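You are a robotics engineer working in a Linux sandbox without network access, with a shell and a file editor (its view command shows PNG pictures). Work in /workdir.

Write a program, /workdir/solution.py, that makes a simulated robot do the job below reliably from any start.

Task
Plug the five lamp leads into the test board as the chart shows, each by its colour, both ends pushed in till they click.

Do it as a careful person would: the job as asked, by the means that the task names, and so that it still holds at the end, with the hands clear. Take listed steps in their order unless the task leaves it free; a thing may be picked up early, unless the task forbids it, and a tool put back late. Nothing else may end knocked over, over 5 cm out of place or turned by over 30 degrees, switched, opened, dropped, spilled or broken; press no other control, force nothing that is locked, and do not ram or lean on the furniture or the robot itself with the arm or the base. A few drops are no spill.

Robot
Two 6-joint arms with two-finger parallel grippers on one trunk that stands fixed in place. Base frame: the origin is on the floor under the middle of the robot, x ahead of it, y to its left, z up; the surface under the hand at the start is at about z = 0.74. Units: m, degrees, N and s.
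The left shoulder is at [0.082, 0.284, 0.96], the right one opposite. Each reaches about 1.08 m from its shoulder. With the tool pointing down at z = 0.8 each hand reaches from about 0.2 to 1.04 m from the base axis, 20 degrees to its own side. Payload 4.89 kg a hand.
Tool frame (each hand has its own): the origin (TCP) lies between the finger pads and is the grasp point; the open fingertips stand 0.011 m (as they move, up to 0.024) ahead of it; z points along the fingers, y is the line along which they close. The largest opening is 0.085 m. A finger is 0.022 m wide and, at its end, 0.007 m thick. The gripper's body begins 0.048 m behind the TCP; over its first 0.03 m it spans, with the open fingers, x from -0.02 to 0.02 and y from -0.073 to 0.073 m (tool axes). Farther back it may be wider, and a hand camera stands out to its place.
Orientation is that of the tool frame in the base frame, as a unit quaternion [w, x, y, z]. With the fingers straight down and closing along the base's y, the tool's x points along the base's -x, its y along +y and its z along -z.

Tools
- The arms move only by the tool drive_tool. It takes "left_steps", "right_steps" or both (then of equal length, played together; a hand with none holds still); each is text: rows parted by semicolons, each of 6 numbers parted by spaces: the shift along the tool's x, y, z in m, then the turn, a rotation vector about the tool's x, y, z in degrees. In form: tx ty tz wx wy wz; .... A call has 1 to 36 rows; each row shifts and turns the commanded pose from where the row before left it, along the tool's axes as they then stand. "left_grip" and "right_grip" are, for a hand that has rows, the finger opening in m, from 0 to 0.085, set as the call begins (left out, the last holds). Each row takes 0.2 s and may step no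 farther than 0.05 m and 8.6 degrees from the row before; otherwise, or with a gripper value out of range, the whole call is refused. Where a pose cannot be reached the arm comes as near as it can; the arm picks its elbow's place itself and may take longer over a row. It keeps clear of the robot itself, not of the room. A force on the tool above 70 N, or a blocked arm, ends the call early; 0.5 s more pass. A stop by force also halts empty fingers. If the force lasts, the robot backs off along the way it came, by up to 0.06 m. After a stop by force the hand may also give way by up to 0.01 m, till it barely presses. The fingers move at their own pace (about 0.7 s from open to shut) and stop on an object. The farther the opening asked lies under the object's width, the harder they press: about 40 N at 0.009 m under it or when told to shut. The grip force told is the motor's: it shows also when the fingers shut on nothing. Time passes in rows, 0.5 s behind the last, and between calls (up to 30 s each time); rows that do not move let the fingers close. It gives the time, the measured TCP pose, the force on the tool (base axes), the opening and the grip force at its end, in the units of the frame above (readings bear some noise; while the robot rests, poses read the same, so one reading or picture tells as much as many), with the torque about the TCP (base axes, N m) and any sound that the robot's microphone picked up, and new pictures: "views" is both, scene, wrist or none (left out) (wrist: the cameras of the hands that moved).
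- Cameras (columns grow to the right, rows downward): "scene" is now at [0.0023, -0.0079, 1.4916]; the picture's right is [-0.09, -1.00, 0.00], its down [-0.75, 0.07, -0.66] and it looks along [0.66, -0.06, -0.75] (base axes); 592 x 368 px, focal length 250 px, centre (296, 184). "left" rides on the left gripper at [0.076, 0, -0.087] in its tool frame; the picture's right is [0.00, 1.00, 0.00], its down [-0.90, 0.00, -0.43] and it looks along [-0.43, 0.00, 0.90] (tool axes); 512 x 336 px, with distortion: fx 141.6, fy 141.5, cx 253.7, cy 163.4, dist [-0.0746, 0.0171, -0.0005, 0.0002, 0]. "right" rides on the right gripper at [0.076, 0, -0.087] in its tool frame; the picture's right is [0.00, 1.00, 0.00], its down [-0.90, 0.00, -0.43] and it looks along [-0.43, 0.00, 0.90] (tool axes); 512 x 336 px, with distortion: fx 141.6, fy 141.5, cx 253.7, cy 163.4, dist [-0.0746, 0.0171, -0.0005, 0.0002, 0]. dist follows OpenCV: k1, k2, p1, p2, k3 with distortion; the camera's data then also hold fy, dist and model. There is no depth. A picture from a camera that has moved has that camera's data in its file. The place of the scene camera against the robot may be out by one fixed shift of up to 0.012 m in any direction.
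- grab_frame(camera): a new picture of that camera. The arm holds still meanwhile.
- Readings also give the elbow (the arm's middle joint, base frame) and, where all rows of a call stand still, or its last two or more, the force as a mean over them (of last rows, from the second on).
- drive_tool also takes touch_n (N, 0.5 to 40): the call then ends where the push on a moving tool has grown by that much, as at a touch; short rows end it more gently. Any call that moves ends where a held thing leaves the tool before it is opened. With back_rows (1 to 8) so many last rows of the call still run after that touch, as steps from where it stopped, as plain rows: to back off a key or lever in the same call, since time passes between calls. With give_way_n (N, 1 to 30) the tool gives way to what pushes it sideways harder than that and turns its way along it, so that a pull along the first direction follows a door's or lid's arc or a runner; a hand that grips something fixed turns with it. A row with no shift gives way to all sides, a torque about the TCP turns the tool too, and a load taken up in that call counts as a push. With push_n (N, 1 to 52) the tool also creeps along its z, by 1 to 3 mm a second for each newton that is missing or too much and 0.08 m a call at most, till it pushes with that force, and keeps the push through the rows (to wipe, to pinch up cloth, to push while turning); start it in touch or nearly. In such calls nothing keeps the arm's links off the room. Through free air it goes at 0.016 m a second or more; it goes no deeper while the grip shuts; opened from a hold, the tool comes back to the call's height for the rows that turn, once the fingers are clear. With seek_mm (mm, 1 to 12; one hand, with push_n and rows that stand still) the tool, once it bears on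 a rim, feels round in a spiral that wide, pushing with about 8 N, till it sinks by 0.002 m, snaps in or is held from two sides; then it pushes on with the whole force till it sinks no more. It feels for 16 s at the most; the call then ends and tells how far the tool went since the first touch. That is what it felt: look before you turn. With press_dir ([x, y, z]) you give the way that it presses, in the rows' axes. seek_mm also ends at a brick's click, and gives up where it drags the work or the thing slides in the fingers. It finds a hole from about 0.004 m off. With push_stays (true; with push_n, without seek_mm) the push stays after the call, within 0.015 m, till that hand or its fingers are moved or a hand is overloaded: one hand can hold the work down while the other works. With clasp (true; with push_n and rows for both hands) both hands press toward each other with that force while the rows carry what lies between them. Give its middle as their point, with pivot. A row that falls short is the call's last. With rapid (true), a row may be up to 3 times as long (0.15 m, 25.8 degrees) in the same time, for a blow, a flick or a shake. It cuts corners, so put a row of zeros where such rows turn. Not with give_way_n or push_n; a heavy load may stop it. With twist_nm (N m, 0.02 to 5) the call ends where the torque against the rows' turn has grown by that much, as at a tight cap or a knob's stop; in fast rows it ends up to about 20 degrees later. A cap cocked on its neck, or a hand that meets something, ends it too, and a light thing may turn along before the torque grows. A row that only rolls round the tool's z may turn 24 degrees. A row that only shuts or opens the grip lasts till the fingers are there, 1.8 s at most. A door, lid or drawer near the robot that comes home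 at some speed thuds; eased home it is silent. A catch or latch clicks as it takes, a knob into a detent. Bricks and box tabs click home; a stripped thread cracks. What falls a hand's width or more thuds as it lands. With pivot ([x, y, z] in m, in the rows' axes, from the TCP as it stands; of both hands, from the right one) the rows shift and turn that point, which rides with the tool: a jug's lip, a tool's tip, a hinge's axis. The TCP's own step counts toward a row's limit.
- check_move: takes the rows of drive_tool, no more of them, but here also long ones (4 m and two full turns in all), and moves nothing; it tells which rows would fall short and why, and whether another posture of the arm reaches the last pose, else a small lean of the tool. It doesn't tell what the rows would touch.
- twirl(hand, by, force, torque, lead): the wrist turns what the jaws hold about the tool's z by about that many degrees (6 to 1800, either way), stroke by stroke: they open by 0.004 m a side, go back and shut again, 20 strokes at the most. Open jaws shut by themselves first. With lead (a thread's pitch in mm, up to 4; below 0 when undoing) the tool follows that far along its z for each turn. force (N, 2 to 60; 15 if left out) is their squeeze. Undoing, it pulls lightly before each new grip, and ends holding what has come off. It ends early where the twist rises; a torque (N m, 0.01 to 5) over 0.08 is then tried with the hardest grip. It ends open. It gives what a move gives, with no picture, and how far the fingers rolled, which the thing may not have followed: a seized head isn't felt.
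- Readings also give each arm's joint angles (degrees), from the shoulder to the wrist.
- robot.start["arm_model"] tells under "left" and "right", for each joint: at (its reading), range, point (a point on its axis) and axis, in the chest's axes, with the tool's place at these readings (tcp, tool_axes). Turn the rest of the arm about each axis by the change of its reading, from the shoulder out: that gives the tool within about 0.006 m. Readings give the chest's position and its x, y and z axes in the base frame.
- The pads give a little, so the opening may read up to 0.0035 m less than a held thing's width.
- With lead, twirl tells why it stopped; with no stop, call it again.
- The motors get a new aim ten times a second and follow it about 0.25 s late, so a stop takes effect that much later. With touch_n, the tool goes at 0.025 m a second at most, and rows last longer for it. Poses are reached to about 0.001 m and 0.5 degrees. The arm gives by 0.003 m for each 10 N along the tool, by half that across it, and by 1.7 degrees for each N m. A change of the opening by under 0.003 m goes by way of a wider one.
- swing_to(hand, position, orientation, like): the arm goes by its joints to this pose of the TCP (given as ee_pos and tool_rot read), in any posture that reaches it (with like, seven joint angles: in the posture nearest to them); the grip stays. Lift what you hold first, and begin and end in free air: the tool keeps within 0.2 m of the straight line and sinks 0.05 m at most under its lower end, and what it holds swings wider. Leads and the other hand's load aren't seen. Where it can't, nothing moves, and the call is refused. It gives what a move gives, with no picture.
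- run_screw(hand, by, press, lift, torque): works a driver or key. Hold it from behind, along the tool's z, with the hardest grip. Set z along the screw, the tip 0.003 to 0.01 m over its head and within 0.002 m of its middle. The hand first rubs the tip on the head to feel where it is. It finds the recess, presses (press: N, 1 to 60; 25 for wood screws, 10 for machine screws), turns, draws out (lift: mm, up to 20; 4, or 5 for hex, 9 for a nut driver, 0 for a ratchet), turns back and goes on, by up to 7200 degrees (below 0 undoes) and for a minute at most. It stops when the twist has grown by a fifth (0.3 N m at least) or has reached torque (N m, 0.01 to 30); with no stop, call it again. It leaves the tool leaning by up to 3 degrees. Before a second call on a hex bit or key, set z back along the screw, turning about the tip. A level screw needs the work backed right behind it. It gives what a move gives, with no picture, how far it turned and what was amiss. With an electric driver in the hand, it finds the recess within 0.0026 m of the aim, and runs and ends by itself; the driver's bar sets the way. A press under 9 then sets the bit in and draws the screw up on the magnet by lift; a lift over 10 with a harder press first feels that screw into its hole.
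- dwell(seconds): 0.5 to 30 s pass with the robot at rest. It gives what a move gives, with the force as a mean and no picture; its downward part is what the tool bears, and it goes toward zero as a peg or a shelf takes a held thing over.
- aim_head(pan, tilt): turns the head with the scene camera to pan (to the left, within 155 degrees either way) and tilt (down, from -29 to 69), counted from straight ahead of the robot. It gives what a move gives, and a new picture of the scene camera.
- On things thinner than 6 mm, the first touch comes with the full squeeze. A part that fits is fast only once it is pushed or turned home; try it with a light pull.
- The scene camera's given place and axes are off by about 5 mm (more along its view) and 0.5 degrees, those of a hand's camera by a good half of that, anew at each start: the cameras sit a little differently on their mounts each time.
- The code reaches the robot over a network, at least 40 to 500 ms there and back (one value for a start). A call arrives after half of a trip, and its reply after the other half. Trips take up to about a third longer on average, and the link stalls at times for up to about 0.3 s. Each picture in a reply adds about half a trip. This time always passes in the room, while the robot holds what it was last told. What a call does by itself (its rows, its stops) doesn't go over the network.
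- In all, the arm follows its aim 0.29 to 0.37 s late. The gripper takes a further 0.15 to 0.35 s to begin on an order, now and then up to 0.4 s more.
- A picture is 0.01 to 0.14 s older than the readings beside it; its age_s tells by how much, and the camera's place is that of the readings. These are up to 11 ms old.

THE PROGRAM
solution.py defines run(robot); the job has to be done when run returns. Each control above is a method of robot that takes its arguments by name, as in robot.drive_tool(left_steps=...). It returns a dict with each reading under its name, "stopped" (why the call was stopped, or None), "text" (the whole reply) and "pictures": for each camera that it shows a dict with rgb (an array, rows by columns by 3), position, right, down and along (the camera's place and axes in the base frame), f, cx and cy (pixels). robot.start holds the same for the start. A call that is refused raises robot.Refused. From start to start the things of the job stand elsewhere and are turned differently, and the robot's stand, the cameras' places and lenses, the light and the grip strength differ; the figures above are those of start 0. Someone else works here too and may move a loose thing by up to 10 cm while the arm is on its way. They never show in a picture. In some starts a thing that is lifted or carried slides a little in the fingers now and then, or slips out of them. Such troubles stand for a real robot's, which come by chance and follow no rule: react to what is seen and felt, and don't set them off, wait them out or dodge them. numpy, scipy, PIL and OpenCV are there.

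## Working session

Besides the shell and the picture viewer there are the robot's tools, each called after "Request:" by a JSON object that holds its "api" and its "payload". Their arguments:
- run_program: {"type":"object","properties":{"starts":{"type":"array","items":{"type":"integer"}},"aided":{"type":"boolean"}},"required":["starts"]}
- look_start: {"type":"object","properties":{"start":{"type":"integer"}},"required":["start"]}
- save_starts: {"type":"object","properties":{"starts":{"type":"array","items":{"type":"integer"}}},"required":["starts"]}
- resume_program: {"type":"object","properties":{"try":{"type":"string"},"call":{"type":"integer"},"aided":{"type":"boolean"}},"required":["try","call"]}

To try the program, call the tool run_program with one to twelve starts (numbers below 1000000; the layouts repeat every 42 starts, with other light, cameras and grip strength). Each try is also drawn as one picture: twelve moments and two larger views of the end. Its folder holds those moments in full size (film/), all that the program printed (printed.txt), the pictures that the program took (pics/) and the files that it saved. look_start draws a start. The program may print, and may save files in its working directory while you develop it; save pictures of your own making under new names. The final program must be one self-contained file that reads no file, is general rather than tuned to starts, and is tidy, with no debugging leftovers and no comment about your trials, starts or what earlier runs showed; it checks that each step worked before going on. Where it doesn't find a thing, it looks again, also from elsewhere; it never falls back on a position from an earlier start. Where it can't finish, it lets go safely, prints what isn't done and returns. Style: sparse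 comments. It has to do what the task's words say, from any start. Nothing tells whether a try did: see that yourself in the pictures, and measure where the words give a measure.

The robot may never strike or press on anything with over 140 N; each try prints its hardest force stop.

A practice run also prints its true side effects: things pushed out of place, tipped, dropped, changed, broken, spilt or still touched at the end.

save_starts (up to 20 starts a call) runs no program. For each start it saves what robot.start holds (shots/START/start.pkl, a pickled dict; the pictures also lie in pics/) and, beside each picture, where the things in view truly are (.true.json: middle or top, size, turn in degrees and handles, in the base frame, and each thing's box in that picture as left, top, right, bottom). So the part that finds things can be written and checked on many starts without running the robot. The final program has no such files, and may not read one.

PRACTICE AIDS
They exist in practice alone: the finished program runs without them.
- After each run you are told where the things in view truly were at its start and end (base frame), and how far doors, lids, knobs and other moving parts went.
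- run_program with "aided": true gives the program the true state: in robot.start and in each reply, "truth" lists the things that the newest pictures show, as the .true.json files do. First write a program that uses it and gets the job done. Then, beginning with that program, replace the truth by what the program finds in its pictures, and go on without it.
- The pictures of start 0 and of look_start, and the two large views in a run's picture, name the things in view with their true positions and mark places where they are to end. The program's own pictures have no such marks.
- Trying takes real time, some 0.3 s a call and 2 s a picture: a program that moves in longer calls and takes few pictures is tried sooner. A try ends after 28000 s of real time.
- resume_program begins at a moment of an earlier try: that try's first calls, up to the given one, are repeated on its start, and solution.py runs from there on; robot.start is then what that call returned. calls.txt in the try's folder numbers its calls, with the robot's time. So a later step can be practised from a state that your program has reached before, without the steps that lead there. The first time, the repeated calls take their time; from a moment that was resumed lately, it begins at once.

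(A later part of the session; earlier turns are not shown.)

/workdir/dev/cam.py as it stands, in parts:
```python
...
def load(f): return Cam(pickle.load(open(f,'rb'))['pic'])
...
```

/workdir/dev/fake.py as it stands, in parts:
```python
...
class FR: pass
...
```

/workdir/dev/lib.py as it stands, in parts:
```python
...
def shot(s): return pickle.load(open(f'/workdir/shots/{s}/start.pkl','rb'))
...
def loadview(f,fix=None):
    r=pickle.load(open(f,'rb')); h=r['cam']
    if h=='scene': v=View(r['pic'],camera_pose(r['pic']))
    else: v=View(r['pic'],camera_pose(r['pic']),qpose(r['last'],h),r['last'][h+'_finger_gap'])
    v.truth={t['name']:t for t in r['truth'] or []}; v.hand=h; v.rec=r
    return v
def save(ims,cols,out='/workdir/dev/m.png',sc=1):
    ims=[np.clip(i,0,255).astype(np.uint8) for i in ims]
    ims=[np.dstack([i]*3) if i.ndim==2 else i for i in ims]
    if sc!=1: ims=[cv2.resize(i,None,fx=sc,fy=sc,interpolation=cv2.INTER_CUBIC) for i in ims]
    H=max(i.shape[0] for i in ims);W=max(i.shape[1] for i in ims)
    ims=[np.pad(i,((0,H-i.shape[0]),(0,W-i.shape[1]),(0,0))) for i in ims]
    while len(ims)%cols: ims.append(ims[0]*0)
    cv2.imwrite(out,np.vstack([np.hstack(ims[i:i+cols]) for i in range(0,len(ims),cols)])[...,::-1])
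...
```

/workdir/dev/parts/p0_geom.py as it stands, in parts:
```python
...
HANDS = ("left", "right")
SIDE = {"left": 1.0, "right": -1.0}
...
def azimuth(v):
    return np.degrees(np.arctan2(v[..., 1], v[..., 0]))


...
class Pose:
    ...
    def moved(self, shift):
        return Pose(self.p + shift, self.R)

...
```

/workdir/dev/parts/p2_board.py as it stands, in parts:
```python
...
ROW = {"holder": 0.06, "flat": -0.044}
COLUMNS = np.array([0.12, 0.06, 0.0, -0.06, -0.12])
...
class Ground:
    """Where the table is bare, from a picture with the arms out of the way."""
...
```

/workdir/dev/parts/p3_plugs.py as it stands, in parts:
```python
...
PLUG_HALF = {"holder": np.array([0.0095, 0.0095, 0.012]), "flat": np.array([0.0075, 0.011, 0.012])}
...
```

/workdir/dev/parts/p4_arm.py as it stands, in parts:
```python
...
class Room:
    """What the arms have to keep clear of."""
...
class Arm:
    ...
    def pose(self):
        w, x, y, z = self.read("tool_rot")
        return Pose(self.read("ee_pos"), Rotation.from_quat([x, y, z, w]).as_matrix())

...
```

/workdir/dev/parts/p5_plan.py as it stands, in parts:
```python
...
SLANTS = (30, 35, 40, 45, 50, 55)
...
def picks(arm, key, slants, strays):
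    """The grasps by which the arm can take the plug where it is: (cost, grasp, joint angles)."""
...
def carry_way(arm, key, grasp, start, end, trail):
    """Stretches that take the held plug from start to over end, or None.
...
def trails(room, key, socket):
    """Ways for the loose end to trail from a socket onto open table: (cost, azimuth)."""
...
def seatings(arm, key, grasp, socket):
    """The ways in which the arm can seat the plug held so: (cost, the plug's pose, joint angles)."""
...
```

View /workdir/runs/013_start20/film.png

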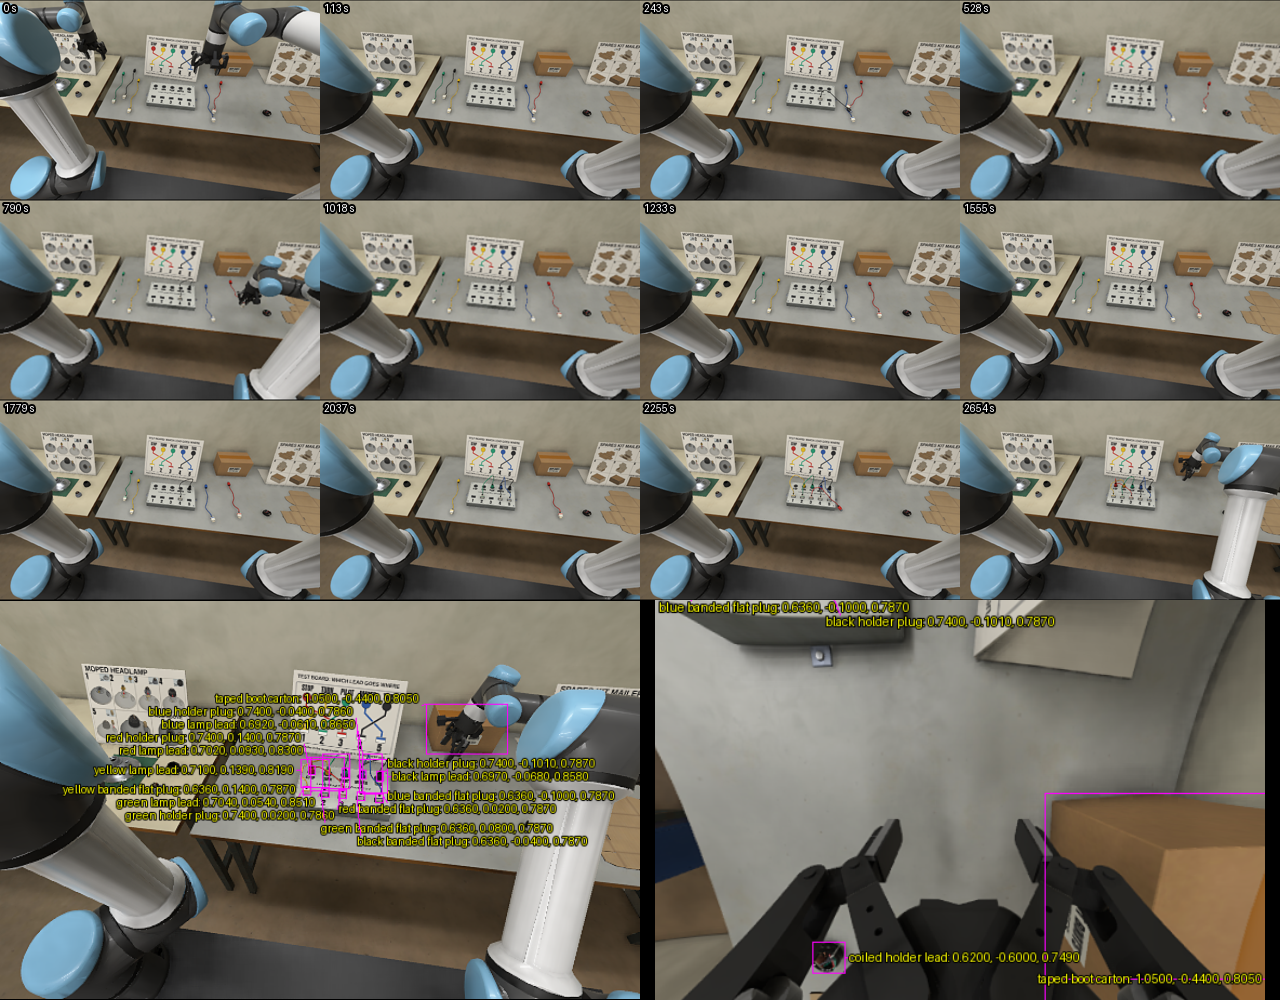

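```bash
cd /workdir/dev; cat lib.py fake.py pv.py sv.py; ls ../runs/013_start20 | grep state | head -50 | tr '\n' ' '; sed -n 36,100p ../runs/013_start20/log.txt | cut -c1-260
```

```text
import glob,pickle,sys,os,time
for _f in sorted(glob.glob('/workdir/dev/parts/p*.py')): exec(compile(open(_f).read(),_f,'exec'))
def shot(s): return pickle.load(open(f'/workdir/shots/{s}/start.pkl','rb'))
def qpose(l,h):
    q=l[h+'_tool_rot']; return Pose(l[h+'_ee_pos'],Rotation.from_quat([*q[1:],q[0]]).as_matrix())
def loadview(f,fix=None):
    r=pickle.load(open(f,'rb')); h=r['cam']
    if h=='scene': v=View(r['pic'],camera_pose(r['pic']))
    else: v=View(r['pic'],camera_pose(r['pic']),qpose(r['last'],h),r['last'][h+'_finger_gap'])
    v.truth={t['name']:t for t in r['truth'] or []}; v.hand=h; v.rec=r
    return v
def save(ims,cols,out='/workdir/dev/m.png',sc=1):
    ims=[np.clip(i,0,255).astype(np.uint8) for i in ims]
    ims=[np.dstack([i]*3) if i.ndim==2 else i for i in ims]
    if sc!=1: ims=[cv2.resize(i,None,fx=sc,fy=sc,interpolation=cv2.INTER_CUBIC) for i in ims]
    H=max(i.shape[0] for i in ims);W=max(i.shape[1] for i in ims)
    ims=[np.pad(i,((0,H-i.shape[0]),(0,W-i.shape[1]),(0,0))) for i in ims]
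    while len(ims)%cols: ims.append(ims[0]*0)
    cv2.imwrite(out,np.vstack([np.hstack(ims[i:i+cols]) for i in range(0,len(ims),cols)])[...,::-1])
def runviews(d,tag=None,fix=None):
    out=[]
    for f in sorted(glob.glob(f'/workdir/runs/{d}/v*.pkl')):
        if tag is None or pickle.load(open(f,'rb'))['tag'].startswith(tag):
            v=loadview(f,fix); v.tag=v.rec['tag']; v.file=f; out.append(v)
    return out
from lib import *
import json
def truth(s):
    T={}
    for c in ['scene','left','right']:
        for t in json.load(open(f'/workdir/shots/{s}/pics/000_{c}.true.json'))['things']: T[t['name']]=t
    return T
NAME={'holder':' holder plug','flat':' banded flat plug'}
def tpose(T,key):
    t=T[key[0]+NAME[key[1]]]; z=heading(t['yaw']+90)*(1 if key[1]=='holder' else -1)
    return Pose(np.array(t['centre'])-z*NOSE[key[1]]/2,frame(z,UP))
class FR: pass
def world(s):
    r=FR(); r.start=shot(s); room=Room(); rd=dict(r.start)
    arms={h:Arm(r,h,room,rd) for h in HANDS}
    for h in HANDS: rd[h+'_ee_pos']=[0.42,0.66*SIDE[h],1.1]; arms[h].aim=arms[h].pose
    arms['left'].other,arms['right'].other=arms['right'],arms['left']
    T=truth(s)
    b,_=find_board(View(r.start['pictures']['scene'],camera_pose(r.start['pictures']['scene']))); room.board=Pose(b.p,np.eye(3))
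    c=T.get('wiring chart')
    if c: yaw=c['yaw']+90; room.chart=chart_pose([*(np.array(c['centre'])-heading(yaw)*0.193/2)[:2],yaw])
    else: room.chart=chart_pose([b.p[0]+0.17,b.p[1],0])
    for col in COLOURS:
        for k in NAME:
            if col+NAME[k] in T: room.plugs[col,k]=tpose(T,(col,k))
    return room,arms,T
from fake import *
def overlay(v,key,P,n=32,sc=4,label=''):
    c=v.project(P.p); o=np.round(c)-n
    im=cv2.resize(cv2.getRectSubPix(v.rgb,(2*n+1,2*n+1),tuple(map(float,np.round(c)))),None,fx=sc,fy=sc,interpolation=cv2.INTER_CUBIC)
    S=SHAPES[key[1]]; pts,t,a,b,cr,L,st=S.edges; eye=P.local(v.pose.p)
    a,b=(n_@eye>(n_*pts).sum(1) for n_ in (a,b)); vis=((a^b)|(a&b&cr))&~S.hidden(pts,eye[None])[0]
    im=np.clip(im,0,255).astype(np.uint8)
    for q,tt in zip(pts[vis],t[vis]):
        u=[tuple(np.round(((v.project(P@(q+s*tt))-o+0.5)*sc-0.5)*8).astype(int)) for s in(-0.001,0.001)]
        cv2.line(im,*u,(255,0,255),1,cv2.LINE_AA,3)
    cv2.putText(im,label,(3,14),0,0.5,(0,255,255),1)
    return im
def calibrated(d):
    vs=runviews(d); b,_=find_board([v for v in vs if v.hand=='scene'][0])
    cal={h:[v for v in vs if v.hand==h and v.tag=='cal'] for h in HANDS}
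    B,M,res=calibrate(cal,{h:cal[h][0].tool.inv()@cal[h][0].pose for h in HANDS},b)
    print(d,B.p.round(4),azimuth(B.R[:,0]).round(2),res)
    for v in vs:
        v.pose=v.tool@M[v.hand] if v.hand!='scene' else v.pose.moved(B.p-b.p)
    room=Room(); room.board=B; room.table=B.p[2]-0.04
    return vs,room
from lib import *
# sv.py run cam tagprefix cols scale : montage of recorded views
d,cam,tag,cols,sc=sys.argv[1:6]
vs=[v for v in runviews(d) if (v.hand=='scene')==(cam=='scene') and any(t in v.tag for t in tag.split(',')) and v.tag not in('cal',)]
if len(sys.argv)>6: vs=eval('vs['+sys.argv[6]+']')
ims=[]
for v in vs:
    im=v.rgb
    if cam=='scene':
        b,_=find_board(runviews(d,'scene')[0]) if not ims else (b,0); c=v.project(b.p).astype(int); im=np.pad(im,((200,200),(200,200),(0,0)))[c[1]+200-80:c[1]+200+80,c[0]+200-130:c[0]+200+130]
    else: im=im[:270,80:432]
    im=cv2.resize(np.clip(im,0,255).astype(np.uint8),None,fx=float(sc),fy=float(sc),interpolation=cv2.INTER_CUBIC); cv2.putText(im,v.file.split('/')[-1][1:4]+' '+v.tag,(4,16),0,0.55,(255,0,255),2); ims.append(im)
save(ims,int(cols))
state033.pkl state048.pkl state075.pkl state097.pkl state118.pkl state139.pkl state160.pkl state181.pkl state202.pkl state223.pkl state244.pkl state265.pkl state286.pkl state307.pkl state328.pkl state349.pkl state350.pkl state371.pkl state392.pkl state413.pkl state434.pkl state455.pkl state476.pkl state497.pkl state518.pkl state539.pkl state560.pkl state581.pkl state602.pkl state615.pkl state636.pkl state637.pkl state667.pkl state691.pkl state713.pkl state737.pkl state759.pkl state783.pkl state809.pkl state833.pkl state865.pkl state889.pkl 36 locate_black_flat drive_tool {'left_grip': 0.085} left rows 15 t 117.9 [0.6338, 0.3078, 0.8089] F [-0.5, -0.1, -0.2] gap 0.0853/0.1 J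 [-2.2, 27.9, 0.0, 108.6, 136.7, 90.0, -92.1]  
37 locate_black_flat grab_frame {'camera': 'left'}
38 locate_black_flat drive_tool {'left_grip': 0.085} left rows 21 t 124.5 [0.6597, 0.369, 0.8008] F [0.2, 0.7, 0.5] gap 0.0853/0.0 J [-2.1, 33.2, 0.0, 101.4, 131.1, 104.6, 58.5]  
39 locate_black_flat grab_frame {'camera': 'left'}
40 black_flat drive_tool {'left_grip': np.float64(0.038)} left rows 13 t 135.5 [0.654, 0.3478, 0.8086] F [0.3, 0.7, 0.8] gap 0.0385/0.1 J [-4.6, 59.1, 0.0, 53.4, 57.4, 93.5, -2.7]  
41 black_flat grab_frame {'camera': 'left'}
42 black_flat drive_tool {'touch_n': 12} left rows 4 t 138.5 [0.6543, 0.3479, 0.7796] F [0.0, 0.2, 0.1] gap 0.0385/0.0 J [-4.6, 61.0, 0.0, 54.0, 60.1, 93.5, -2.7]  
43 black_flat drive_tool {'touch_n': 12} left rows 5 t 140.4 [0.6549, 0.35, 0.7639] F [0.7, -0.4, -0.5] gap 0.0385/0.1 J [-4.7, 62.2, 0.0, 54.1, 61.4, 93.6, -2.8]  
44 black_flat drive_tool {'left_grip': 0.0} left rows 5 t 142.7 [0.6549, 0.3499, 0.764] F [-0.7, 0.0, 0.0] gap 0.0223/37.1 J [-4.6, 62.2, 0.0, 54.1, 61.3, 93.9, -3.0]  
45 black_flat drive_tool {} left rows 5 t 144.5 [0.6548, 0.3486, 0.8094] F [0.4, 0.2, 0.1] gap 0.0223/37.2 J [-4.5, 59.1, 0.0, 53.1, 57.3, 93.8, -2.9]  
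46 black_flat drive_tool {} left rows 17 t 147.7 [0.7505, 0.3491, 0.929] F [-0.2, 0.3, 0.9] gap 0.0/30.5 J [-4.7, 43.1, 0.0, 58.6, 81.0, 91.5, -3.9] stopped in row 12 (left hand): the held thing left the tool; the commanded pose is now the measured one thud
47 black_flat drive_tool {'left_grip': 0.02} left rows 4 t 149.9 [0.7506, 0.3488, 0.9291] F [0.5, -0.1, 0.1] gap 0.0201/0.0 J [-4.7, 43.1, 0.0, 58.5, 80.9, 91.5, -3.9]  
48 black_flat drive_tool {} left rows 5 t 151.8 [0.7717, 0.3486, 0.9852] F [0.5, -0.4, 0.4] gap 0.0201/0.1 J [-4.6, 45.6, 0.0, 45.9, 70.8, 91.4, -3.8]  
49 scene drive_tool {'left_grip': 0.085} left rows 15 t 155.6 [0.4205, 0.6588, 1.1006] F [-0.1, 0.1, 1.0] gap 0.0853/0.0 J [-51.4, -10.8, 0.0, 105.9, 95.3, 90.2, -51.3]  
50 scene grab_frame {'camera': 'scene'}
51 locate_black_flat drive_tool {'left_grip': 0.085} left rows 15 t 160.3 [0.7465, 0.3119, 0.9629] F [-0.2, -0.4, 0.0] gap 0.0853/0.1 J [-2.2, 29.7, 0.0, 78.8, 108.4, 90.0, -92.0]  
52 locate_black_flat grab_frame {'camera': 'left'}
53 locate_black_flat drive_tool {'left_grip': 0.085} left rows 35 t 170.1 [0.6568, 0.3584, 0.8028] F [0.2, -0.3, 0.8] gap 0.0853/0.0 J [4.4, 34.1, 0.0, 108.2, 148.3, 119.4, 123.0]  
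54 locate_black_flat grab_frame {'camera': 'left'}
55 locate_black_flat drive_tool {'left_grip': 0.085} left rows 24 t 177.3 [0.6884, 0.3436, 0.8084] F [0.8, 0.4, -0.7] gap 0.0853/0.0 J [-16.5, 31.6, 0.0, 112.3, 151.6, 61.0, -74.6]  
56 locate_black_flat grab_frame {'camera': 'left'}
57 black_flat drive_tool {'left_grip': np.float64(0.038)} left rows 15 t 189.7 [0.6995, 0.3523, 0.8107] F [-0.2, -0.3, 0.2] gap 0.038/0.1 J [-4.7, 62.5, 0.0, 44.3, 56.9, 93.4, -2.6]  
58 black_flat grab_frame {'camera': 'left'}
59 black_flat drive_tool {'touch_n': 12} left rows 4 t 192.9 [0.6997, 0.3522, 0.7811] F [-0.2, -0.2, 0.4] gap 0.038/0.0 J [-4.7, 64.3, 0.0, 45.2, 59.6, 93.4, -2.7]  
60 black_flat drive_tool {'touch_n': 12} left rows 5 t 194.8 [0.6998, 0.3521, 0.7657] F [-0.9, -0.1, 0.8] gap 0.038/0.2 J [-4.7, 65.4, 0.0, 45.5, 60.9, 93.4, -2.7]  
61 black_flat drive_tool {'left_grip': 0.0} left rows 5 t 197.2 [0.6999, 0.3521, 0.7659] F [0.3, 0.3, 0.5] gap 0.0222/36.4 J [-4.7, 65.4, 0.0, 45.5, 60.9, 93.4, -2.7]  
62 black_flat drive_tool {} left rows 5 t 199.0 [0.6994, 0.352, 0.8105] F [0.2, 0.4, 0.6] gap 0.0222/36.5 J [-4.7, 62.5, 0.0, 44.3, 56.9, 93.4, -2.7]  
63 black_flat drive_tool {} left rows 17 t 203.3 [0.8095, 0.3504, 1.0041] F [0.1, -0.3, -1.2] gap 0.0222/36.1 J [-4.9, 36.4, 0.0, 61.8, 98.3, 90.1, -5.4]  
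64 black_flat drive_tool {} left rows 5 t 205.1 [0.857, 0.3503, 1.0646] F [-0.4, -0.5, -0.7] gap 0.0222/37.1 J [-4.6, 44.7, 0.0, 38.8, 83.5, 90.1, -5.1]  
65 black_flat drive_tool {} left rows 36 t 213.2 [0.5572, -0.2071, 1.0633] F [0.8, -0.9, -0.5] gap 0.0222/36.4 J [41.9, 45.1, 0.0, 38.2, 82.9, 89.9, -68.1]  
66 black_flat drive_tool {} left rows 1 t 214.2 [0.5574, -0.2069, 1.0634] F [0.4, -0.6, -0.2] gap 0.0222/36.8 J [41.9, 45.1, 0.0, 38.2, 83.0, 89.9, -68.1]  
67 black_flat drive_tool {} left rows 7 t 216.4 [0.5579, -0.2071, 0.9635] F [0.6, -0.4, 0.5] gap 0.0222/36.6 J [41.9, 45.3, 0.0, 52.5, 97.5, 89.9, -68.1]  
68 black_flat drive_tool {} left rows 11 t 219.5 [0.6078, -0.0686, 0.8673] F [-0.8, -0.5, -0.2] gap 0.0222/36.4 J [31.3, 39.8, 0.0, 77.0, 116.8, 90.2, -78.7]  
69 black_flat drive_tool {} left rows 24 t 225.2 [0.618, -0.0409, 0.8472] F [0.5, -0.1, -0.1] gap 0.0222/36.7 J [36.2, 40.0, 0.0, 102.0, 176.1, 112.3, 29.3]  
70 black_flat grab_frame {'camera': 'left'}
71 black_flat drive_tool {'touch_n': 12} left rows 4 t 227.7 [0.6187, -0.0408, 0.8313] F [0.2, 0.2, -0.2] gap 0.0222/36.4 J [35.9, 41.2, 0.0, 101.5, 175.0, 111.5, 29.5]  
72 black_flat drive_tool {'touch_n': 12} left rows 4 t 229.4 [0.6186, -0.0398, 0.8219] F [0.4, 0.0, -0.2] gap 0.0222/36.9 J [35.9, 42.2, 0.0, 101.6, 176.2, 111.4, 29.4]  
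73 black_flat drive_tool {'push_n': 20, 'seek_mm': 5, 'press_dir': [0.617931134287769, 0.0, 0.7862322260489132]} left rows 2 t 233.9 [0.6174, -0.0401, 0.8063] F [0.5, 0.6, 0.9] gap 0.0222/37.1 J [36.6, 45.2, 0.0, 102.3, 182.8, 113.7, 29.6] stopped in row 2 (le
74 black_flat drive_tool {'left_grip': np.float64(0.034)} left rows 4 t 235.9 [0.6174, -0.0401, 0.8064] F [0.0, -0.2, 0.3] gap 0.0338/0.1 J [36.5, 44.9, 0.0, 102.2, 182.1, 113.3, 29.7]  
75 black_flat drive_tool {} left rows 5 t 237.7 [0.5776, -0.0403, 0.8511] F [0.4, 0.5, -0.3] gap 0.0338/0.0 J [38.9, 37.6, 0.0, 107.1, 178.7, 114.7, 31.8]  
76 scene drive_tool {'left_grip': 0.085} left rows 21 t 242.8 [0.4236, 0.6591, 1.1008] F [0.1, 0.3, -0.5] gap 0.0851/0.0 J [-51.1, -10.1, 0.0, 105.3, 94.8, 90.3, -51.2]  
77 scene grab_frame {'camera': 'scene'}
78 locate_black_holder drive_tool {'right_grip': 0.085} right rows 16 t 247.8 [0.5795, -0.2408, 0.8114] F [-0.7, 0.2, 0.1] gap 0.0852/0.1 J [5.0, 24.2, 0.0, 114.5, 138.7, 90.1, 4.9]  
79 locate_black_holder grab_frame {'camera': 'right'}
80 locate_black_holder drive_tool {'right_grip': 0.085} right rows 8 t 251.4 [0.6421, -0.26, 0.7769] F [0.6, 0.6, 0.4] gap 0.0852/0.0 J [-2.9, 42.0, 0.0, 86.5, 101.4, 76.7, 23.9]  
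81 locate_black_holder grab_frame {'camera': 'right'}
82 black_holder drive_tool {'right_grip': np.float64(0.035)} right rows 12 t 262.7 [0.5963, -0.2207, 0.8216] F [0.2, 0.0, -0.3] gap 0.0351/0.1 J [17.2, 35.3, 0.0, 93.4, 108.8, 114.9, -19.9]  
83 black_holder grab_frame {'camera': 'right'}
84 black_holder drive_tool {'touch_n': 12} right rows 4 t 265.8 [0.5963, -0.2207, 0.7921] F [-0.5, 0.9, -0.2] gap 0.0351/0.0 J [17.1, 37.9, 0.0, 94.2, 112.2, 114.9, -19.9]  
85 black_holder drive_tool {'touch_n': 12} right rows 6 t 267.8 [0.5961, -0.2218, 0.7739] F [-0.8, -0.7, -0.7] gap 0.0351/0.1 J [17.1, 39.5, 0.0, 94.7, 114.4, 114.9, -20.0]  
86 black_holder drive_tool {'right_grip': 0.0} right rows 5 t 270.1 [0.5961, -0.2218, 0.7739] F [-0.3, 0.2, 0.0] gap 0.0203/36.8 J [17.1, 39.5, 0.0, 94.7, 114.4, 114.9, -20.0]  
87 black_holder drive_tool {} right rows 5 t 271.9 [0.5963, -0.2207, 0.8211] F [-1.1, 0.0, 0.6] gap 0.0203/36.8 J [17.2, 35.4, 0.0, 93.4, 108.8, 114.9, -19.9]  
88 black_holder drive_tool {'touch_n': 9} right rows 11 t 277.4 [0.6097, -0.1564, 0.9125] F [1.0, -0.8, -1.1] gap 0.0203/37.0 J [12.9, 21.8, 0.0, 98.9, 120.8, 90.0, -64.8]  
89 black_holder drive_tool {'touch_n': 9} right rows 6 t 281.1 [0.6689, -0.1228, 0.9118] F [0.8, -0.5, -0.5] gap 0.0203/36.9 J [14.7, 30.1, 0.0, 86.2, 116.3, 90.3, -97.1]  
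90 black_holder drive_tool {'touch_n': 9} right rows 6 t 284.5 [0.7223, -0.098, 0.9119] F [-0.1, -0.7, 0.6] gap 0.0203/36.4 J [15.5, 37.6, 0.0, 73.8, 111.4, 90.2, -130.5]  
91 black_holder drive_tool {'touch_n': 9} right rows 14 t 288.7 [0.7506, -0.1162, 0.8488] F [-0.5, 0.1, -0.2] gap 0.0193/36.9 J [0.8, 53.4, 0.0, 60.3, 83.4, 48.6, -131.3]  
92 black_holder grab_frame {'camera': 'right'}
93 black_holder drive_tool {'touch_n': 12} right rows 3 t 291.1 [0.7506, -0.1159, 0.8355] F [-0.5, 0.1, 0.8] gap 0.0193/36.8 J [0.7, 54.7, 0.0, 60.2, 83.4, 47.9, -132.1]  
94 black_holder drive_tool {'touch_n': 12} right rows 5 t 293.0 [0.7496, -0.1171, 0.8225] F [0.0, -0.5, 0.6] gap 0.0193/36.7 J [0.6, 55.4, 0.0, 60.9, 84.8, 48.0, -132.2]  
95 black_holder drive_tool {'push_n': 20, 'seek_mm': 5, 'press_dir': [0.7747582894589978, 8.239477032082174e-18, 0.632257536858651]} right rows 2 t 297.8 [0.751, -0.1178, 0.8063] F [-0.2, 0.9, 2.1] gap 0.0193/36.5 J [0.1, 57.7, 0.0, 59.7, 83.1, 46.4, -134.7] s
96 black_holder drive_tool {'right_grip': np.float64(0.031)} right rows 4 t 299.8 [0.751, -0.1178, 0.8063] F [-0.2, -0.1, 0.2] gap 0.0312/0.0 J [0.1, 57.6, 0.0, 59.7, 83.1, 46.4, -134.7]  
97 black_holder drive_tool {} right rows 5 t 301.7 [0.7758, -0.159, 0.8414] F [0.2, 0.4, -0.5] gap 0.0312/0.0 J [-2.8, 58.3, 0.0, 52.4, 74.2, 48.0, -137.9]  
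98 scene drive_tool {'right_grip': 0.085} right rows 19 t 306.4 [0.4196, -0.6603, 1.0992] F [0.1, 0.2, 0.1] gap 0.085/0.0 J [-51.7, -10.7, 0.0, 106.0, 95.3, 90.1, -51.8]  
99 scene grab_frame {'camera': 'scene'}
100 locate_red_flat drive_tool {'right_grip': 0.085} right rows 17 t 311.8 [0.6582, -0.2461, 0.8026] F [0.3, -0.2, 0.4] gap 0.085/0.1 J [-2.2, 31.7, 0.0, 104.7, 135.7, 75.0, -2.2]  
```

```bash
cd /workdir/dev; cat > st.py <<'E'
from pv import *
def state(d,n):
    S=pickle.load(open(f'/workdir/runs/{d}/state{n:03d}.pkl','rb'))
    r=FR(); r.start=pickle.load(open(f'/workdir/runs/{d}/start.pkl','rb')); r.start['pictures']=shot(0)['pictures']
    room=Room(); rd=dict(r.start)
    arms=[Arm(r,h,room,rd) for h in HANDS]
    for a,m in zip(arms,S['mounts']):
        rd[a.name+'_ee_pos']=[0.42,0.66*SIDE[a.name],1.1]; a.aim=a.pose; a.mount=Pose(*m)
    arms[0].other,arms[1].other=arms[::-1]
    room.board=Pose(*S['board']); room.chart=Pose(*S['chart']); room.table=S['table']; room.plugs={k:Pose(*v) for k,v in S['plugs'].items()}; room.seated=S['seated']; room.wires=S['wires']
    f=[f for f in sorted(glob.glob(f'/workdir/runs/{d}/v*_scene.pkl')) if int(f.split('/')[-1][1:4])>n][0]
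    v=loadview(f); v.pose=v.pose.moved(S['shift']); room.ground=Ground(v,room.board)
    sock=lambda key: room.board @ [ROW[key[1]], COLUMNS[S['columns'][key]], PLUG_HALF[key[1]][2]]
    return room,arms,sock,S
def fixview(v,S):
    v.pose=v.tool@Pose(*S['mounts'][HANDS.index(v.hand)]) if v.hand!='scene' else v.pose.moved(S['shift'])
    return v
np.set_printoptions(precision=3,suppress=True,linewidth=200)
E
cat > t17.py <<'E'
from st import *
room,arms,sock,S=state('013_start20',97)
key=('red','flat')
print({k:(p.p-room.board.p).round(3) for k,p in room.plugs.items()})
print([(round(c,1),w) for c,w in sorted(trails(room,key,sock(key)))[:14]])
for arm in arms:
    pk=picks(arm,key,SLANTS,np.zeros((0,3))); print(arm.name,len(pk),[(round(c,1),g.roll,g.slant,g.camera) for c,g,_ in pk[:5]])
    for c,g,_ in pk[:2]:
        ss=seatings(arm,key,g,sock(key)); print([(round(s[0],1),azimuth(s[1].R[:,0])) for s in ss])
        for s in ss:
            print([w for w in range(-180,180,10) if carry_way(arm,key,g,room.plugs[key]@g.taken,s[1]@g.held,w)])
E
python t17.py; python sv.py 013_start20 hand inspect 2 1.8
```

```text
{('yellow', 'flat'): array([-0.158,  0.26 , -0.032]), ('green', 'flat'): array([-0.093,  0.389, -0.033]), ('black', 'flat'): array([-0.044, -0.06 ,  0.012]), ('black', 'holder'): array([ 0.061, -0.12 ,  0.012]), ('yellow', 'holder'): array([ 0.133,  0.267, -0.03 ]), ('green', 'holder'): array([ 0.197,  0.41 , -0.029]), ('red', 'flat'): array([-0.057, -0.252, -0.033]), ('red', 'holder'): array([ 0.19 , -0.368, -0.031]), ('blue', 'holder'): array([ 0.136, -0.25 , -0.03 ]), ('blue', 'flat'): array([-0.153, -0.27 , -0.032])}
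[(np.float64(2.4), np.float64(100.0)), (np.float64(2.7), np.float64(90.0)), (np.float64(4.1), np.float64(110.0)), (np.float64(4.8), np.float64(80.0)), (np.float64(11.4), np.float64(70.0)), (np.float64(12.2), np.float64(-110.0)), (np.float64(12.4), np.float64(120.0)), (np.float64(12.9), np.float64(-120.0)), (np.float64(17.5), np.float64(-100.0)), (np.float64(22.6), np.float64(60.0)), (np.float64(22.9), np.float64(-80.0)), (np.float64(24.2), np.float64(-90.0)), (np.float64(27.5), np.float64(-130.0)), (np.float64(30.3), np.float64(130.0))]
left 0 []
right 40 [(np.float64(6.8), 0, 55, 1), (np.float64(6.8), 0, 50, 1), (np.float64(6.8), 0, 45, 1), (np.float64(6.9), 0, 40, 1), (np.float64(6.9), 0, 35, 1)]
[(np.float64(8.8), np.float64(-179.7559738221165))]
[-180, -170, -160, -140, -130, -120, -110, -100, -90, -80, -70, -60, -50, -40, -30, -20, -10, 120, 130, 140, 150, 160, 170]
[(np.float64(6.8), np.float64(-179.7559738221165))]
[-180, -170, -160, -140, -130, -120, -110, -100, -90, -80, -70, -60, -50, -40, -30, -20, -10, 120, 130, 140, 150, 160, 170]
```

View /workdir/dev/m.png

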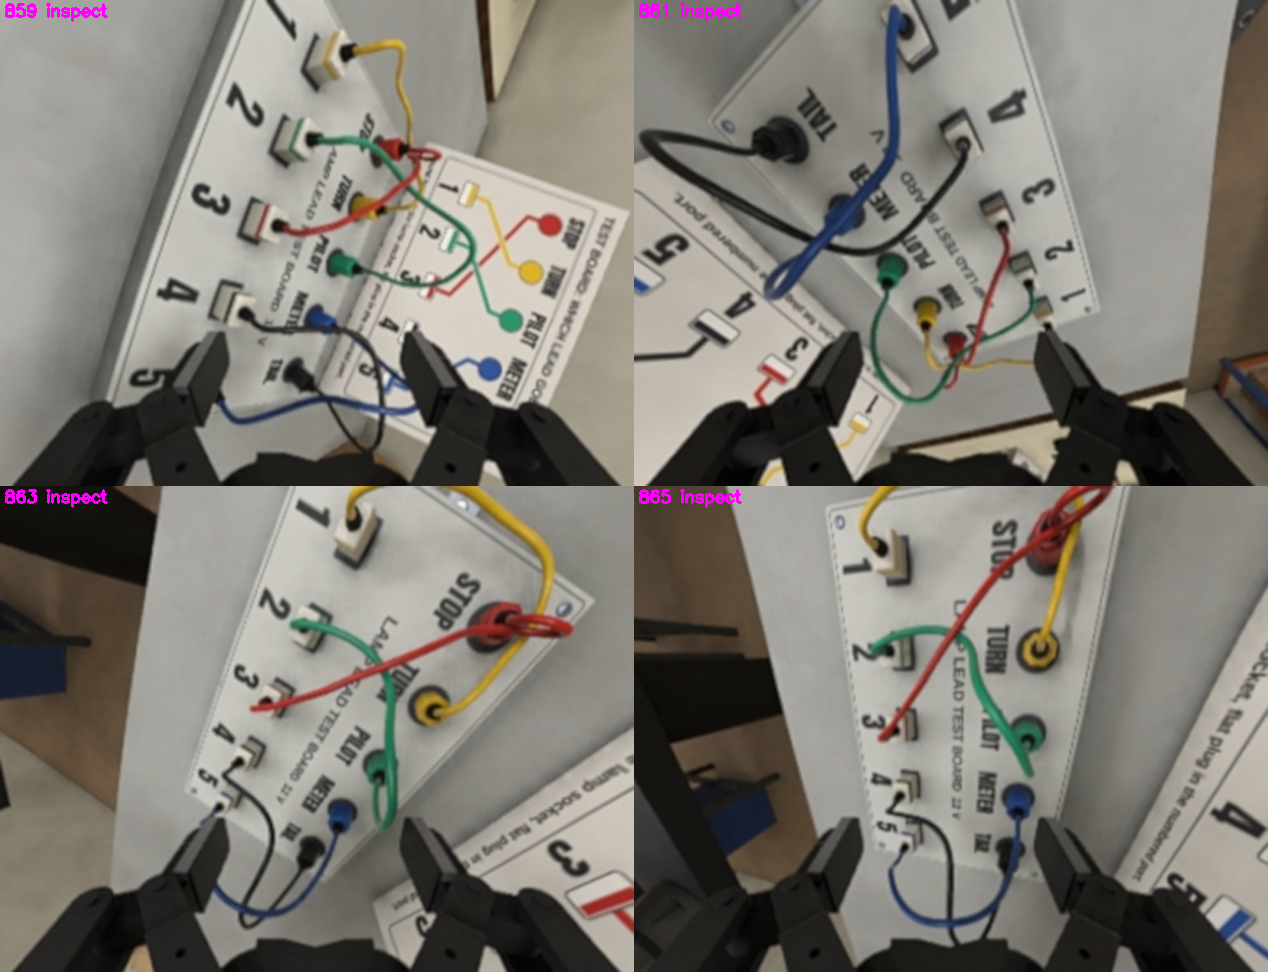

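```bash
cd /workdir/dev; grep -n "" ../runs/013_start20/log.txt | sed -n '338,352p;624,638p;646,668p' | cut -d: -f2- | cut -c1-330
```

```text
338 red_flat drive_tool {'touch_n': 12} right rows 7 t 933.1 [0.5771, -0.4211, 0.7705] F [-0.2, 0.8, 0.4] gap 0.0382/0.0 J [-14.5, 26.4, 0.0, 119.9, 145.0, 91.3, -11.6]  
339 red_flat drive_tool {'right_grip': 0.0} right rows 5 t 935.4 [0.577, -0.4211, 0.7706] F [-0.6, -0.1, 0.5] gap 0.0222/37.3 J [-14.7, 26.4, 0.0, 119.8, 144.7, 90.9, -11.8]  
340 red_flat drive_tool {} right rows 6 t 937.4 [0.5717, -0.4185, 0.8231] F [0.2, 0.3, -0.3] gap 0.0222/36.8 J [-14.6, 19.4, 0.0, 119.0, 136.9, 90.9, -11.7]  
341 red_flat drive_tool {} right rows 17 t 941.7 [0.7552, -0.4151, 1.0309] F [-0.1, 0.6, -0.5] gap 0.0222/36.5 J [-10.5, 27.5, 0.0, 71.9, 99.3, 90.6, -10.7]  
342 red_flat drive_tool {} right rows 4 t 943.3 [0.8173, -0.4136, 1.0504] F [0.1, -0.8, -0.3] gap 0.0222/37.0 J [-9.5, 36.8, 0.0, 54.4, 91.1, 90.7, -9.8]  
343 red_flat drive_tool {} right rows 9 t 946.0 [0.7831, -0.5436, 1.0518] F [-0.1, -0.1, -0.1] gap 0.0222/36.9 J [-20.0, 33.0, 0.0, 60.3, 93.1, 90.7, -0.5]  
344 red_flat drive_tool {} right rows 5 t 947.8 [0.7835, -0.5446, 0.9925] F [-0.6, 0.9, -0.8] gap 0.0222/37.4 J [-20.1, 34.1, 0.0, 67.2, 101.2, 90.7, -0.6]  
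345 red_flat drive_tool {} right rows 17 t 952.0 [0.5726, -0.471, 0.8409] F [0.7, -0.2, -0.1] gap 0.0222/37.0 J [-20.4, 17.4, 0.0, 118.7, 136.0, 90.7, -1.0]  
346 red_flat drive_tool {} right rows 4 t 953.6 [0.5443, -0.461, 0.8204] F [0.8, 0.2, -0.3] gap 0.0222/36.7 J [-20.5, 21.4, 0.0, 113.2, 119.7, 90.8, -0.6]  
347 red_flat drive_tool {'touch_n': 5} right rows 7 t 956.2 [0.5441, -0.4617, 0.7807] F [-0.4, -0.9, 0.3] gap 0.0222/37.1 J [-20.5, 25.7, 0.0, 114.8, 125.5, 90.8, -0.7]  
348 red_flat drive_tool {'right_grip': np.float64(0.038)} right rows 4 t 958.3 [0.5441, -0.4617, 0.7808] F [-0.7, 0.1, -0.1] gap 0.0375/0.0 J [-20.5, 25.7, 0.0, 114.8, 125.5, 90.8, -0.7]  
349 red_flat drive_tool {} right rows 5 t 960.1 [0.5586, -0.4663, 0.8388] F [-0.2, 0.5, 0.1] gap 0.0375/0.0 J [-20.4, 21.3, 0.0, 109.9, 116.2, 90.7, -0.6]  
350 scene drive_tool {'right_grip': 0.085} right rows 12 t 963.4 [0.4171, -0.656, 1.1116] F [-0.7, -0.7, 0.0] gap 0.0851/0.0 J [-51.3, -11.6, 0.0, 105.0, 93.8, 90.6, -51.6]  
351 scene drive_tool {'right_grip': 0.085} right rows 3 t 964.8 [0.4206, -0.66, 1.0995] F [-0.3, 0.3, -0.5] gap 0.0851/0.1 J [-51.7, -10.8, 0.0, 106.1, 95.4, 89.9, -51.5]  
352 scene grab_frame {'camera': 'scene'}
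624 red_flat drive_tool {'touch_n': 12} right rows 4 t 1661.2 [0.5391, -0.4599, 0.7949] F [0.0, -0.2, -0.1] gap 0.0378/0.0 J [-20.7, 22.7, 0.0, 117.1, 127.3, 90.4, 0.8]  
625 red_flat drive_tool {'touch_n': 12} right rows 6 t 1663.4 [0.5425, -0.4605, 0.7734] F [-0.4, -0.2, 0.9] gap 0.0378/0.0 J [-20.7, 25.6, 0.0, 117.2, 130.3, 90.4, 0.8]  
626 red_flat drive_tool {'right_grip': 0.0} right rows 5 t 1665.8 [0.5425, -0.4605, 0.7734] F [1.0, 0.8, -0.2] gap 0.022/36.6 J [-20.7, 25.6, 0.0, 117.2, 130.3, 90.4, 0.8]  
627 red_flat drive_tool {} right rows 6 t 1667.8 [0.5388, -0.4586, 0.824] F [0.2, 0.0, -0.2] gap 0.022/37.1 J [-20.5, 19.5, 0.0, 115.7, 122.5, 90.6, 1.1]  
628 red_flat drive_tool {} right rows 17 t 1672.0 [0.7045, -0.5164, 1.0217] F [0.7, -1.1, -1.1] gap 0.022/36.7 J [-20.0, 21.7, 0.0, 81.8, 103.6, 90.8, 0.1]  
629 red_flat drive_tool {} right rows 5 t 1673.9 [0.7563, -0.5352, 1.0423] F [0.0, 0.5, -0.1] gap 0.022/37.4 J [-20.0, 28.7, 0.0, 68.4, 97.2, 90.8, 0.1]  
630 red_flat drive_tool {} right rows 9 t 1676.5 [0.8353, -0.4158, 1.0398] F [0.1, -0.2, -0.8] gap 0.022/36.4 J [-9.4, 39.8, 0.0, 50.9, 90.8, 90.8, -9.1]  
631 red_flat drive_tool {} right rows 5 t 1678.3 [0.8351, -0.4171, 0.9798] F [-0.9, -0.1, -0.1] gap 0.022/37.0 J [-9.5, 40.5, 0.0, 58.5, 99.1, 90.8, -9.2]  
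632 red_flat drive_tool {} right rows 17 t 1682.5 [0.621, -0.4186, 0.8379] F [-0.8, -0.1, -0.9] gap 0.022/37.0 J [-13.3, 22.6, 0.0, 111.5, 134.2, 90.8, -13.0]  
633 red_flat drive_tool {} right rows 6 t 1684.6 [0.5909, -0.4195, 0.8183] F [0.3, 0.1, 0.1] gap 0.022/37.0 J [-11.6, 34.1, 0.0, 92.8, 97.3, 96.4, -9.8]  
634 red_flat drive_tool {'touch_n': 5} right rows 7 t 1687.2 [0.5906, -0.4195, 0.7779] F [0.8, 0.7, -0.5] gap 0.022/36.9 J [-11.6, 37.4, 0.0, 94.3, 102.2, 96.4, -9.8]  
635 red_flat drive_tool {'right_grip': np.float64(0.038)} right rows 4 t 1689.3 [0.5907, -0.4195, 0.7781] F [0.1, 0.5, 0.8] gap 0.0381/0.1 J [-11.6, 37.5, 0.0, 94.2, 102.2, 96.4, -9.8]  
636 red_flat drive_tool {} right rows 6 t 1691.4 [0.6209, -0.4188, 0.8296] F [0.4, -0.1, 0.1] gap 0.0381/0.1 J [-11.1, 36.5, 0.0, 86.4, 93.4, 96.1, -9.3]  
637 scene drive_tool {'right_grip': 0.085} right rows 13 t 1694.8 [0.4155, -0.6532, 1.1089] F [0.5, 0.3, -0.1] gap 0.0852/0.1 J [-51.4, -12.1, 0.0, 105.9, 94.3, 90.4, -51.1]  
638 scene drive_tool {'right_grip': 0.085} right rows 3 t 1696.3 [0.4207, -0.6603, 1.0995] F [0.1, 0.2, 1.2] gap 0.0852/0.1 J [-51.6, -10.6, 0.0, 106.0, 95.5, 90.1, -51.8]  
646 green_flat drive_tool {'touch_n': 12} left rows 4 t 1717.8 [0.605, 0.4087, 0.7797] F [-0.4, 0.2, -0.3] gap 0.0379/0.0 J [-10.4, 54.0, 0.0, 68.4, 67.2, 95.8, -3.9]  
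647 green_flat drive_tool {'touch_n': 12} left rows 5 t 1719.6 [0.6037, 0.411, 0.7633] F [-0.5, 0.6, 0.3] gap 0.0379/0.1 J [-10.6, 55.2, 0.0, 68.9, 68.9, 96.0, -4.0]  
648 green_flat drive_tool {'left_grip': 0.0} left rows 5 t 1722.2 [0.6037, 0.411, 0.7635] F [-0.8, 0.0, 0.3] gap 0.0218/37.2 J [-10.6, 55.2, 0.0, 68.9, 68.9, 96.0, -4.0]  
649 green_flat drive_tool {} left rows 5 t 1724.0 [0.6046, 0.4088, 0.8085] F [0.3, 0.5, 0.0] gap 0.0218/37.4 J [-10.4, 51.9, 0.0, 67.9, 64.5, 95.8, -3.8]  
650 green_flat drive_tool {} left rows 17 t 1728.3 [0.7598, 0.4195, 1.001] F [0.4, 0.0, 0.3] gap 0.0218/36.9 J [-10.9, 29.0, 0.0, 74.0, 102.7, 90.3, -7.0]  
651 green_flat drive_tool {} left rows 5 t 1730.1 [0.8051, 0.4221, 1.0302] F [0.2, -0.1, -1.0] gap 0.0218/36.7 J [-10.4, 35.0, 0.0, 60.1, 94.9, 90.3, -6.5]  
652 green_flat drive_tool {} left rows 15 t 1733.9 [0.6214, 0.2523, 1.0318] F [0.7, -0.2, 0.2] gap 0.0218/37.3 J [3.4, 12.8, 0.0, 91.9, 103.9, 89.9, 93.4]  
653 green_flat drive_tool {} left rows 5 t 1735.8 [0.6212, 0.2532, 0.9613] F [0.2, -0.2, 0.1] gap 0.0218/36.7 J [3.3, 15.7, 0.0, 99.2, 114.7, 90.0, 93.2]  
654 green_flat drive_tool {} left rows 11 t 1739.0 [0.62, 0.1077, 0.8677] F [1.0, -1.1, -1.3] gap 0.0218/36.7 J [17.1, 28.8, 0.0, 95.7, 124.3, 89.9, 107.0]  
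655 green_flat drive_tool {} left rows 19 t 1743.7 [0.6197, 0.0781, 0.8481] F [0.2, -0.5, 0.2] gap 0.0218/36.6 J [24.8, 32.0, 0.0, 114.4, 178.4, 103.9, 21.2]  
656 green_flat grab_frame {'camera': 'left'}
657 green_flat drive_tool {} left rows 20 t 1749.2 [0.6217, 0.1733, 1.0011] F [1.0, -0.3, -0.6] gap 0.0218/37.1 J [11.0, 17.5, 0.0, 90.5, 107.4, 89.9, 101.1]  
658 green_flat drive_tool {} left rows 5 t 1751.0 [0.6213, 0.2186, 1.0375] F [-0.3, 0.0, -1.2] gap 0.0218/36.8 J [6.7, 13.9, 0.0, 89.7, 103.0, 89.9, 96.8]  
659 green_flat drive_tool {} left rows 15 t 1754.8 [0.8726, 0.3393, 1.0344] F [-0.4, 0.2, -0.2] gap 0.0218/37.3 J [-3.8, 48.0, 0.0, 37.3, 85.1, 90.0, -3.5]  
660 green_flat drive_tool {} left rows 7 t 1757.1 [0.8717, 0.34, 0.96] F [0.1, 0.9, -0.1] gap 0.0218/36.7 J [-3.8, 48.1, 0.0, 48.0, 95.8, 90.0, -3.6]  
661 green_flat drive_tool {} left rows 17 t 1761.3 [0.6664, 0.3392, 0.8291] F [-0.5, -0.5, 0.2] gap 0.0218/36.7 J [-5.0, 28.9, 0.0, 102.8, 131.3, 90.0, -4.8]  
662 green_flat drive_tool {} left rows 11 t 1764.3 [0.6365, 0.3387, 0.8088] F [0.4, 0.1, -0.3] gap 0.0218/36.6 J [-4.0, 56.6, 0.0, 58.3, 59.7, 93.0, -2.2]  
663 green_flat drive_tool {'touch_n': 5} left rows 7 t 1767.0 [0.6359, 0.3386, 0.7738] F [-0.4, 0.2, 1.1] gap 0.0218/36.6 J [-4.0, 59.0, 0.0, 59.2, 63.0, 93.0, -2.2] stopped in row 7 (left hand): the force on the tool changed by as much as was asked; the commanded pose now lies on the row's line, as far along as the tool got 
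664 green_flat drive_tool {'left_grip': np.float64(0.038)} left rows 4 t 1769.0 [0.6359, 0.3386, 0.7738] F [0.2, -1.0, -0.4] gap 0.0377/0.0 J [-4.0, 59.0, 0.0, 59.1, 63.0, 93.0, -2.2]  
665 green_flat drive_tool {} left rows 5 t 1770.9 [0.6847, 0.339, 0.8088] F [-0.5, 0.4, 0.5] gap 0.0377/0.0 J [-3.8, 64.6, 0.0, 42.3, 51.7, 92.8, -2.1]  
666 green_flat drive_tool {'left_grip': 0.04} left rows 4 t 1772.6 [0.6847, 0.3392, 0.8087] F [1.7, 0.6, 0.4] gap 0.0395/0.1 J [-3.8, 64.6, 0.0, 42.3, 51.7, 92.8, -2.1]  
667 green_flat drive_tool {} left rows 5 t 1774.5 [0.7264, 0.3399, 0.8377] F [0.0, 0.3, 0.7] gap 0.0395/0.0 J [-3.7, 74.4, 0.0, 18.0, 37.3, 92.7, -2.0]  
668 scene drive_tool {'left_grip': 0.085} left rows 15 t 1778.3 [0.4211, 0.6601, 1.101] F [-1.0, -0.3, 0.6] gap 0.085/0.1 J [-51.5, -10.5, 0.0, 105.6, 95.0, 90.1, -51.5]  
```

```bash
cd /workdir/dev; cat > t18.py <<'E'
from st import *
ims=[]
for n in (70,656,686,732,778,828,92,708,754,804,852):
    v=loadview(glob.glob(f'/workdir/runs/013_start20/v{n:03d}_*.pkl')[0])
    im=cv2.resize(np.clip(v.rgb[130:250,194:314],0,255).astype(np.uint8),None,fx=2.7,fy=2.7,interpolation=cv2.INTER_CUBIC); cv2.putText(im,str(n),(3,14),0,0.5,(0,255,255),1); ims.append(im)
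save(ims,4)
E
python t18.py
```

```text
(no output)
```

View /workdir/dev/m.png

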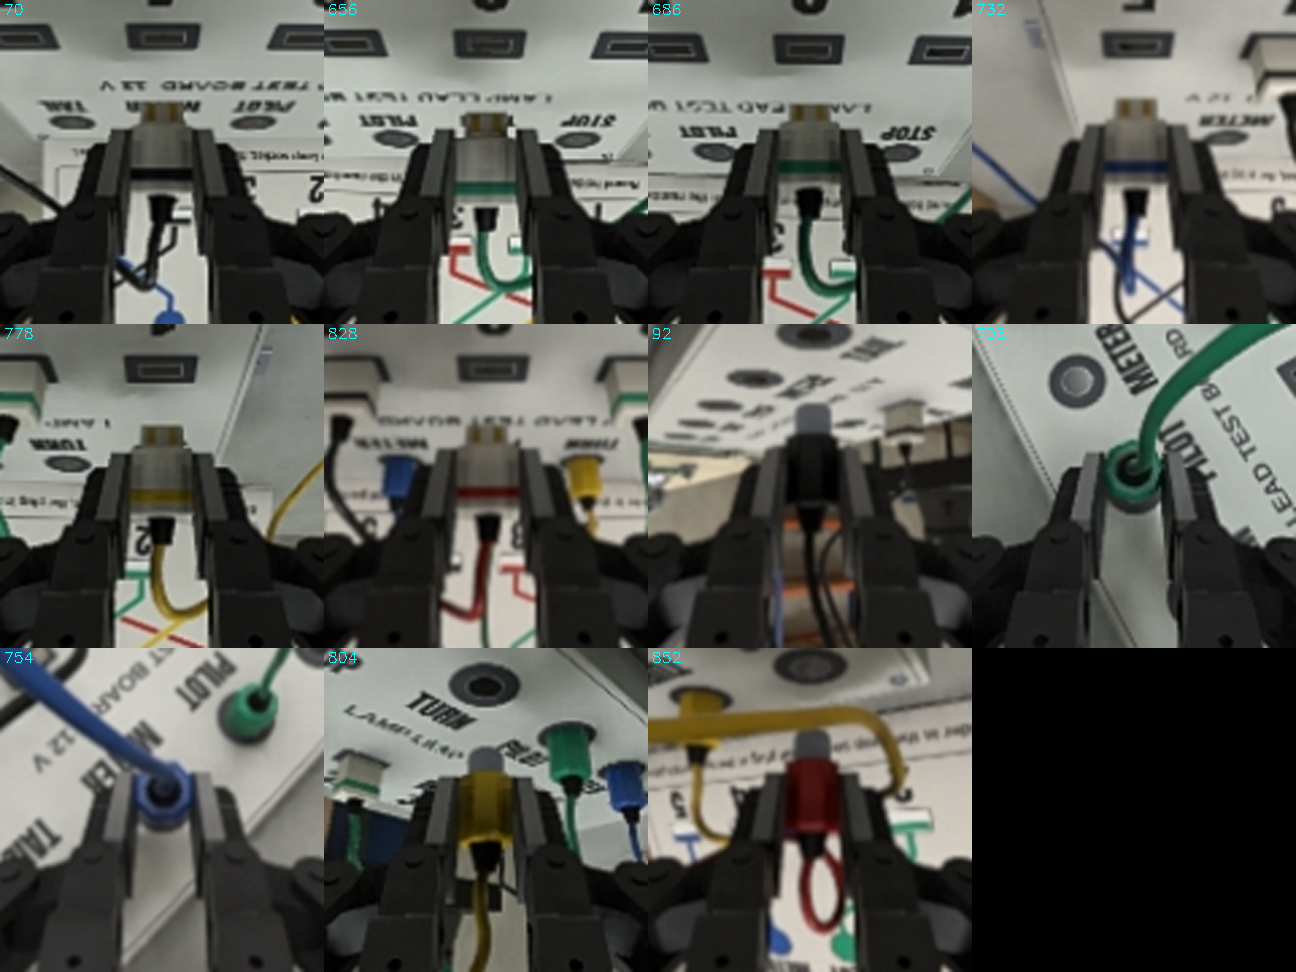

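```bash
cd /workdir/runs/013_start20; grep -E "^ *(349|350|351|637)\b" calls.txt | cut -c1-1500; head -3 calls.txt | cut -c1-600; grep -c . log.txt; grep -v grab_frame log.txt | sed 's/.*\] //' | sed 's/row [0-9]*/row N/' | cut -c1-220| sort | uniq -c | sort -rn | head -20
```

```text
349 960.1 s drive_tool
350 963.4 s drive_tool
351 964.8 s drive_tool
637 1694.8 s drive_tool
1 2.8 s drive_tool
2 6.8 s drive_tool
3 7.1 s grab_frame
949
    718  
      5 stopped in row N (right hand): it sank and bears again, or is held from two sides; the commanded pose is now the measured one snap
      5 stopped in row N (left hand): it sank and bears again, or is held from two sides; the commanded pose is now the measured one snap
      1 stopped in row N (left hand): the held thing left the tool; the commanded pose is now the measured one thud
      1 stopped in row N (left hand): the force on the tool changed by as much as was asked; the commanded pose now lies on the row's line, as far along as the tool got 
```

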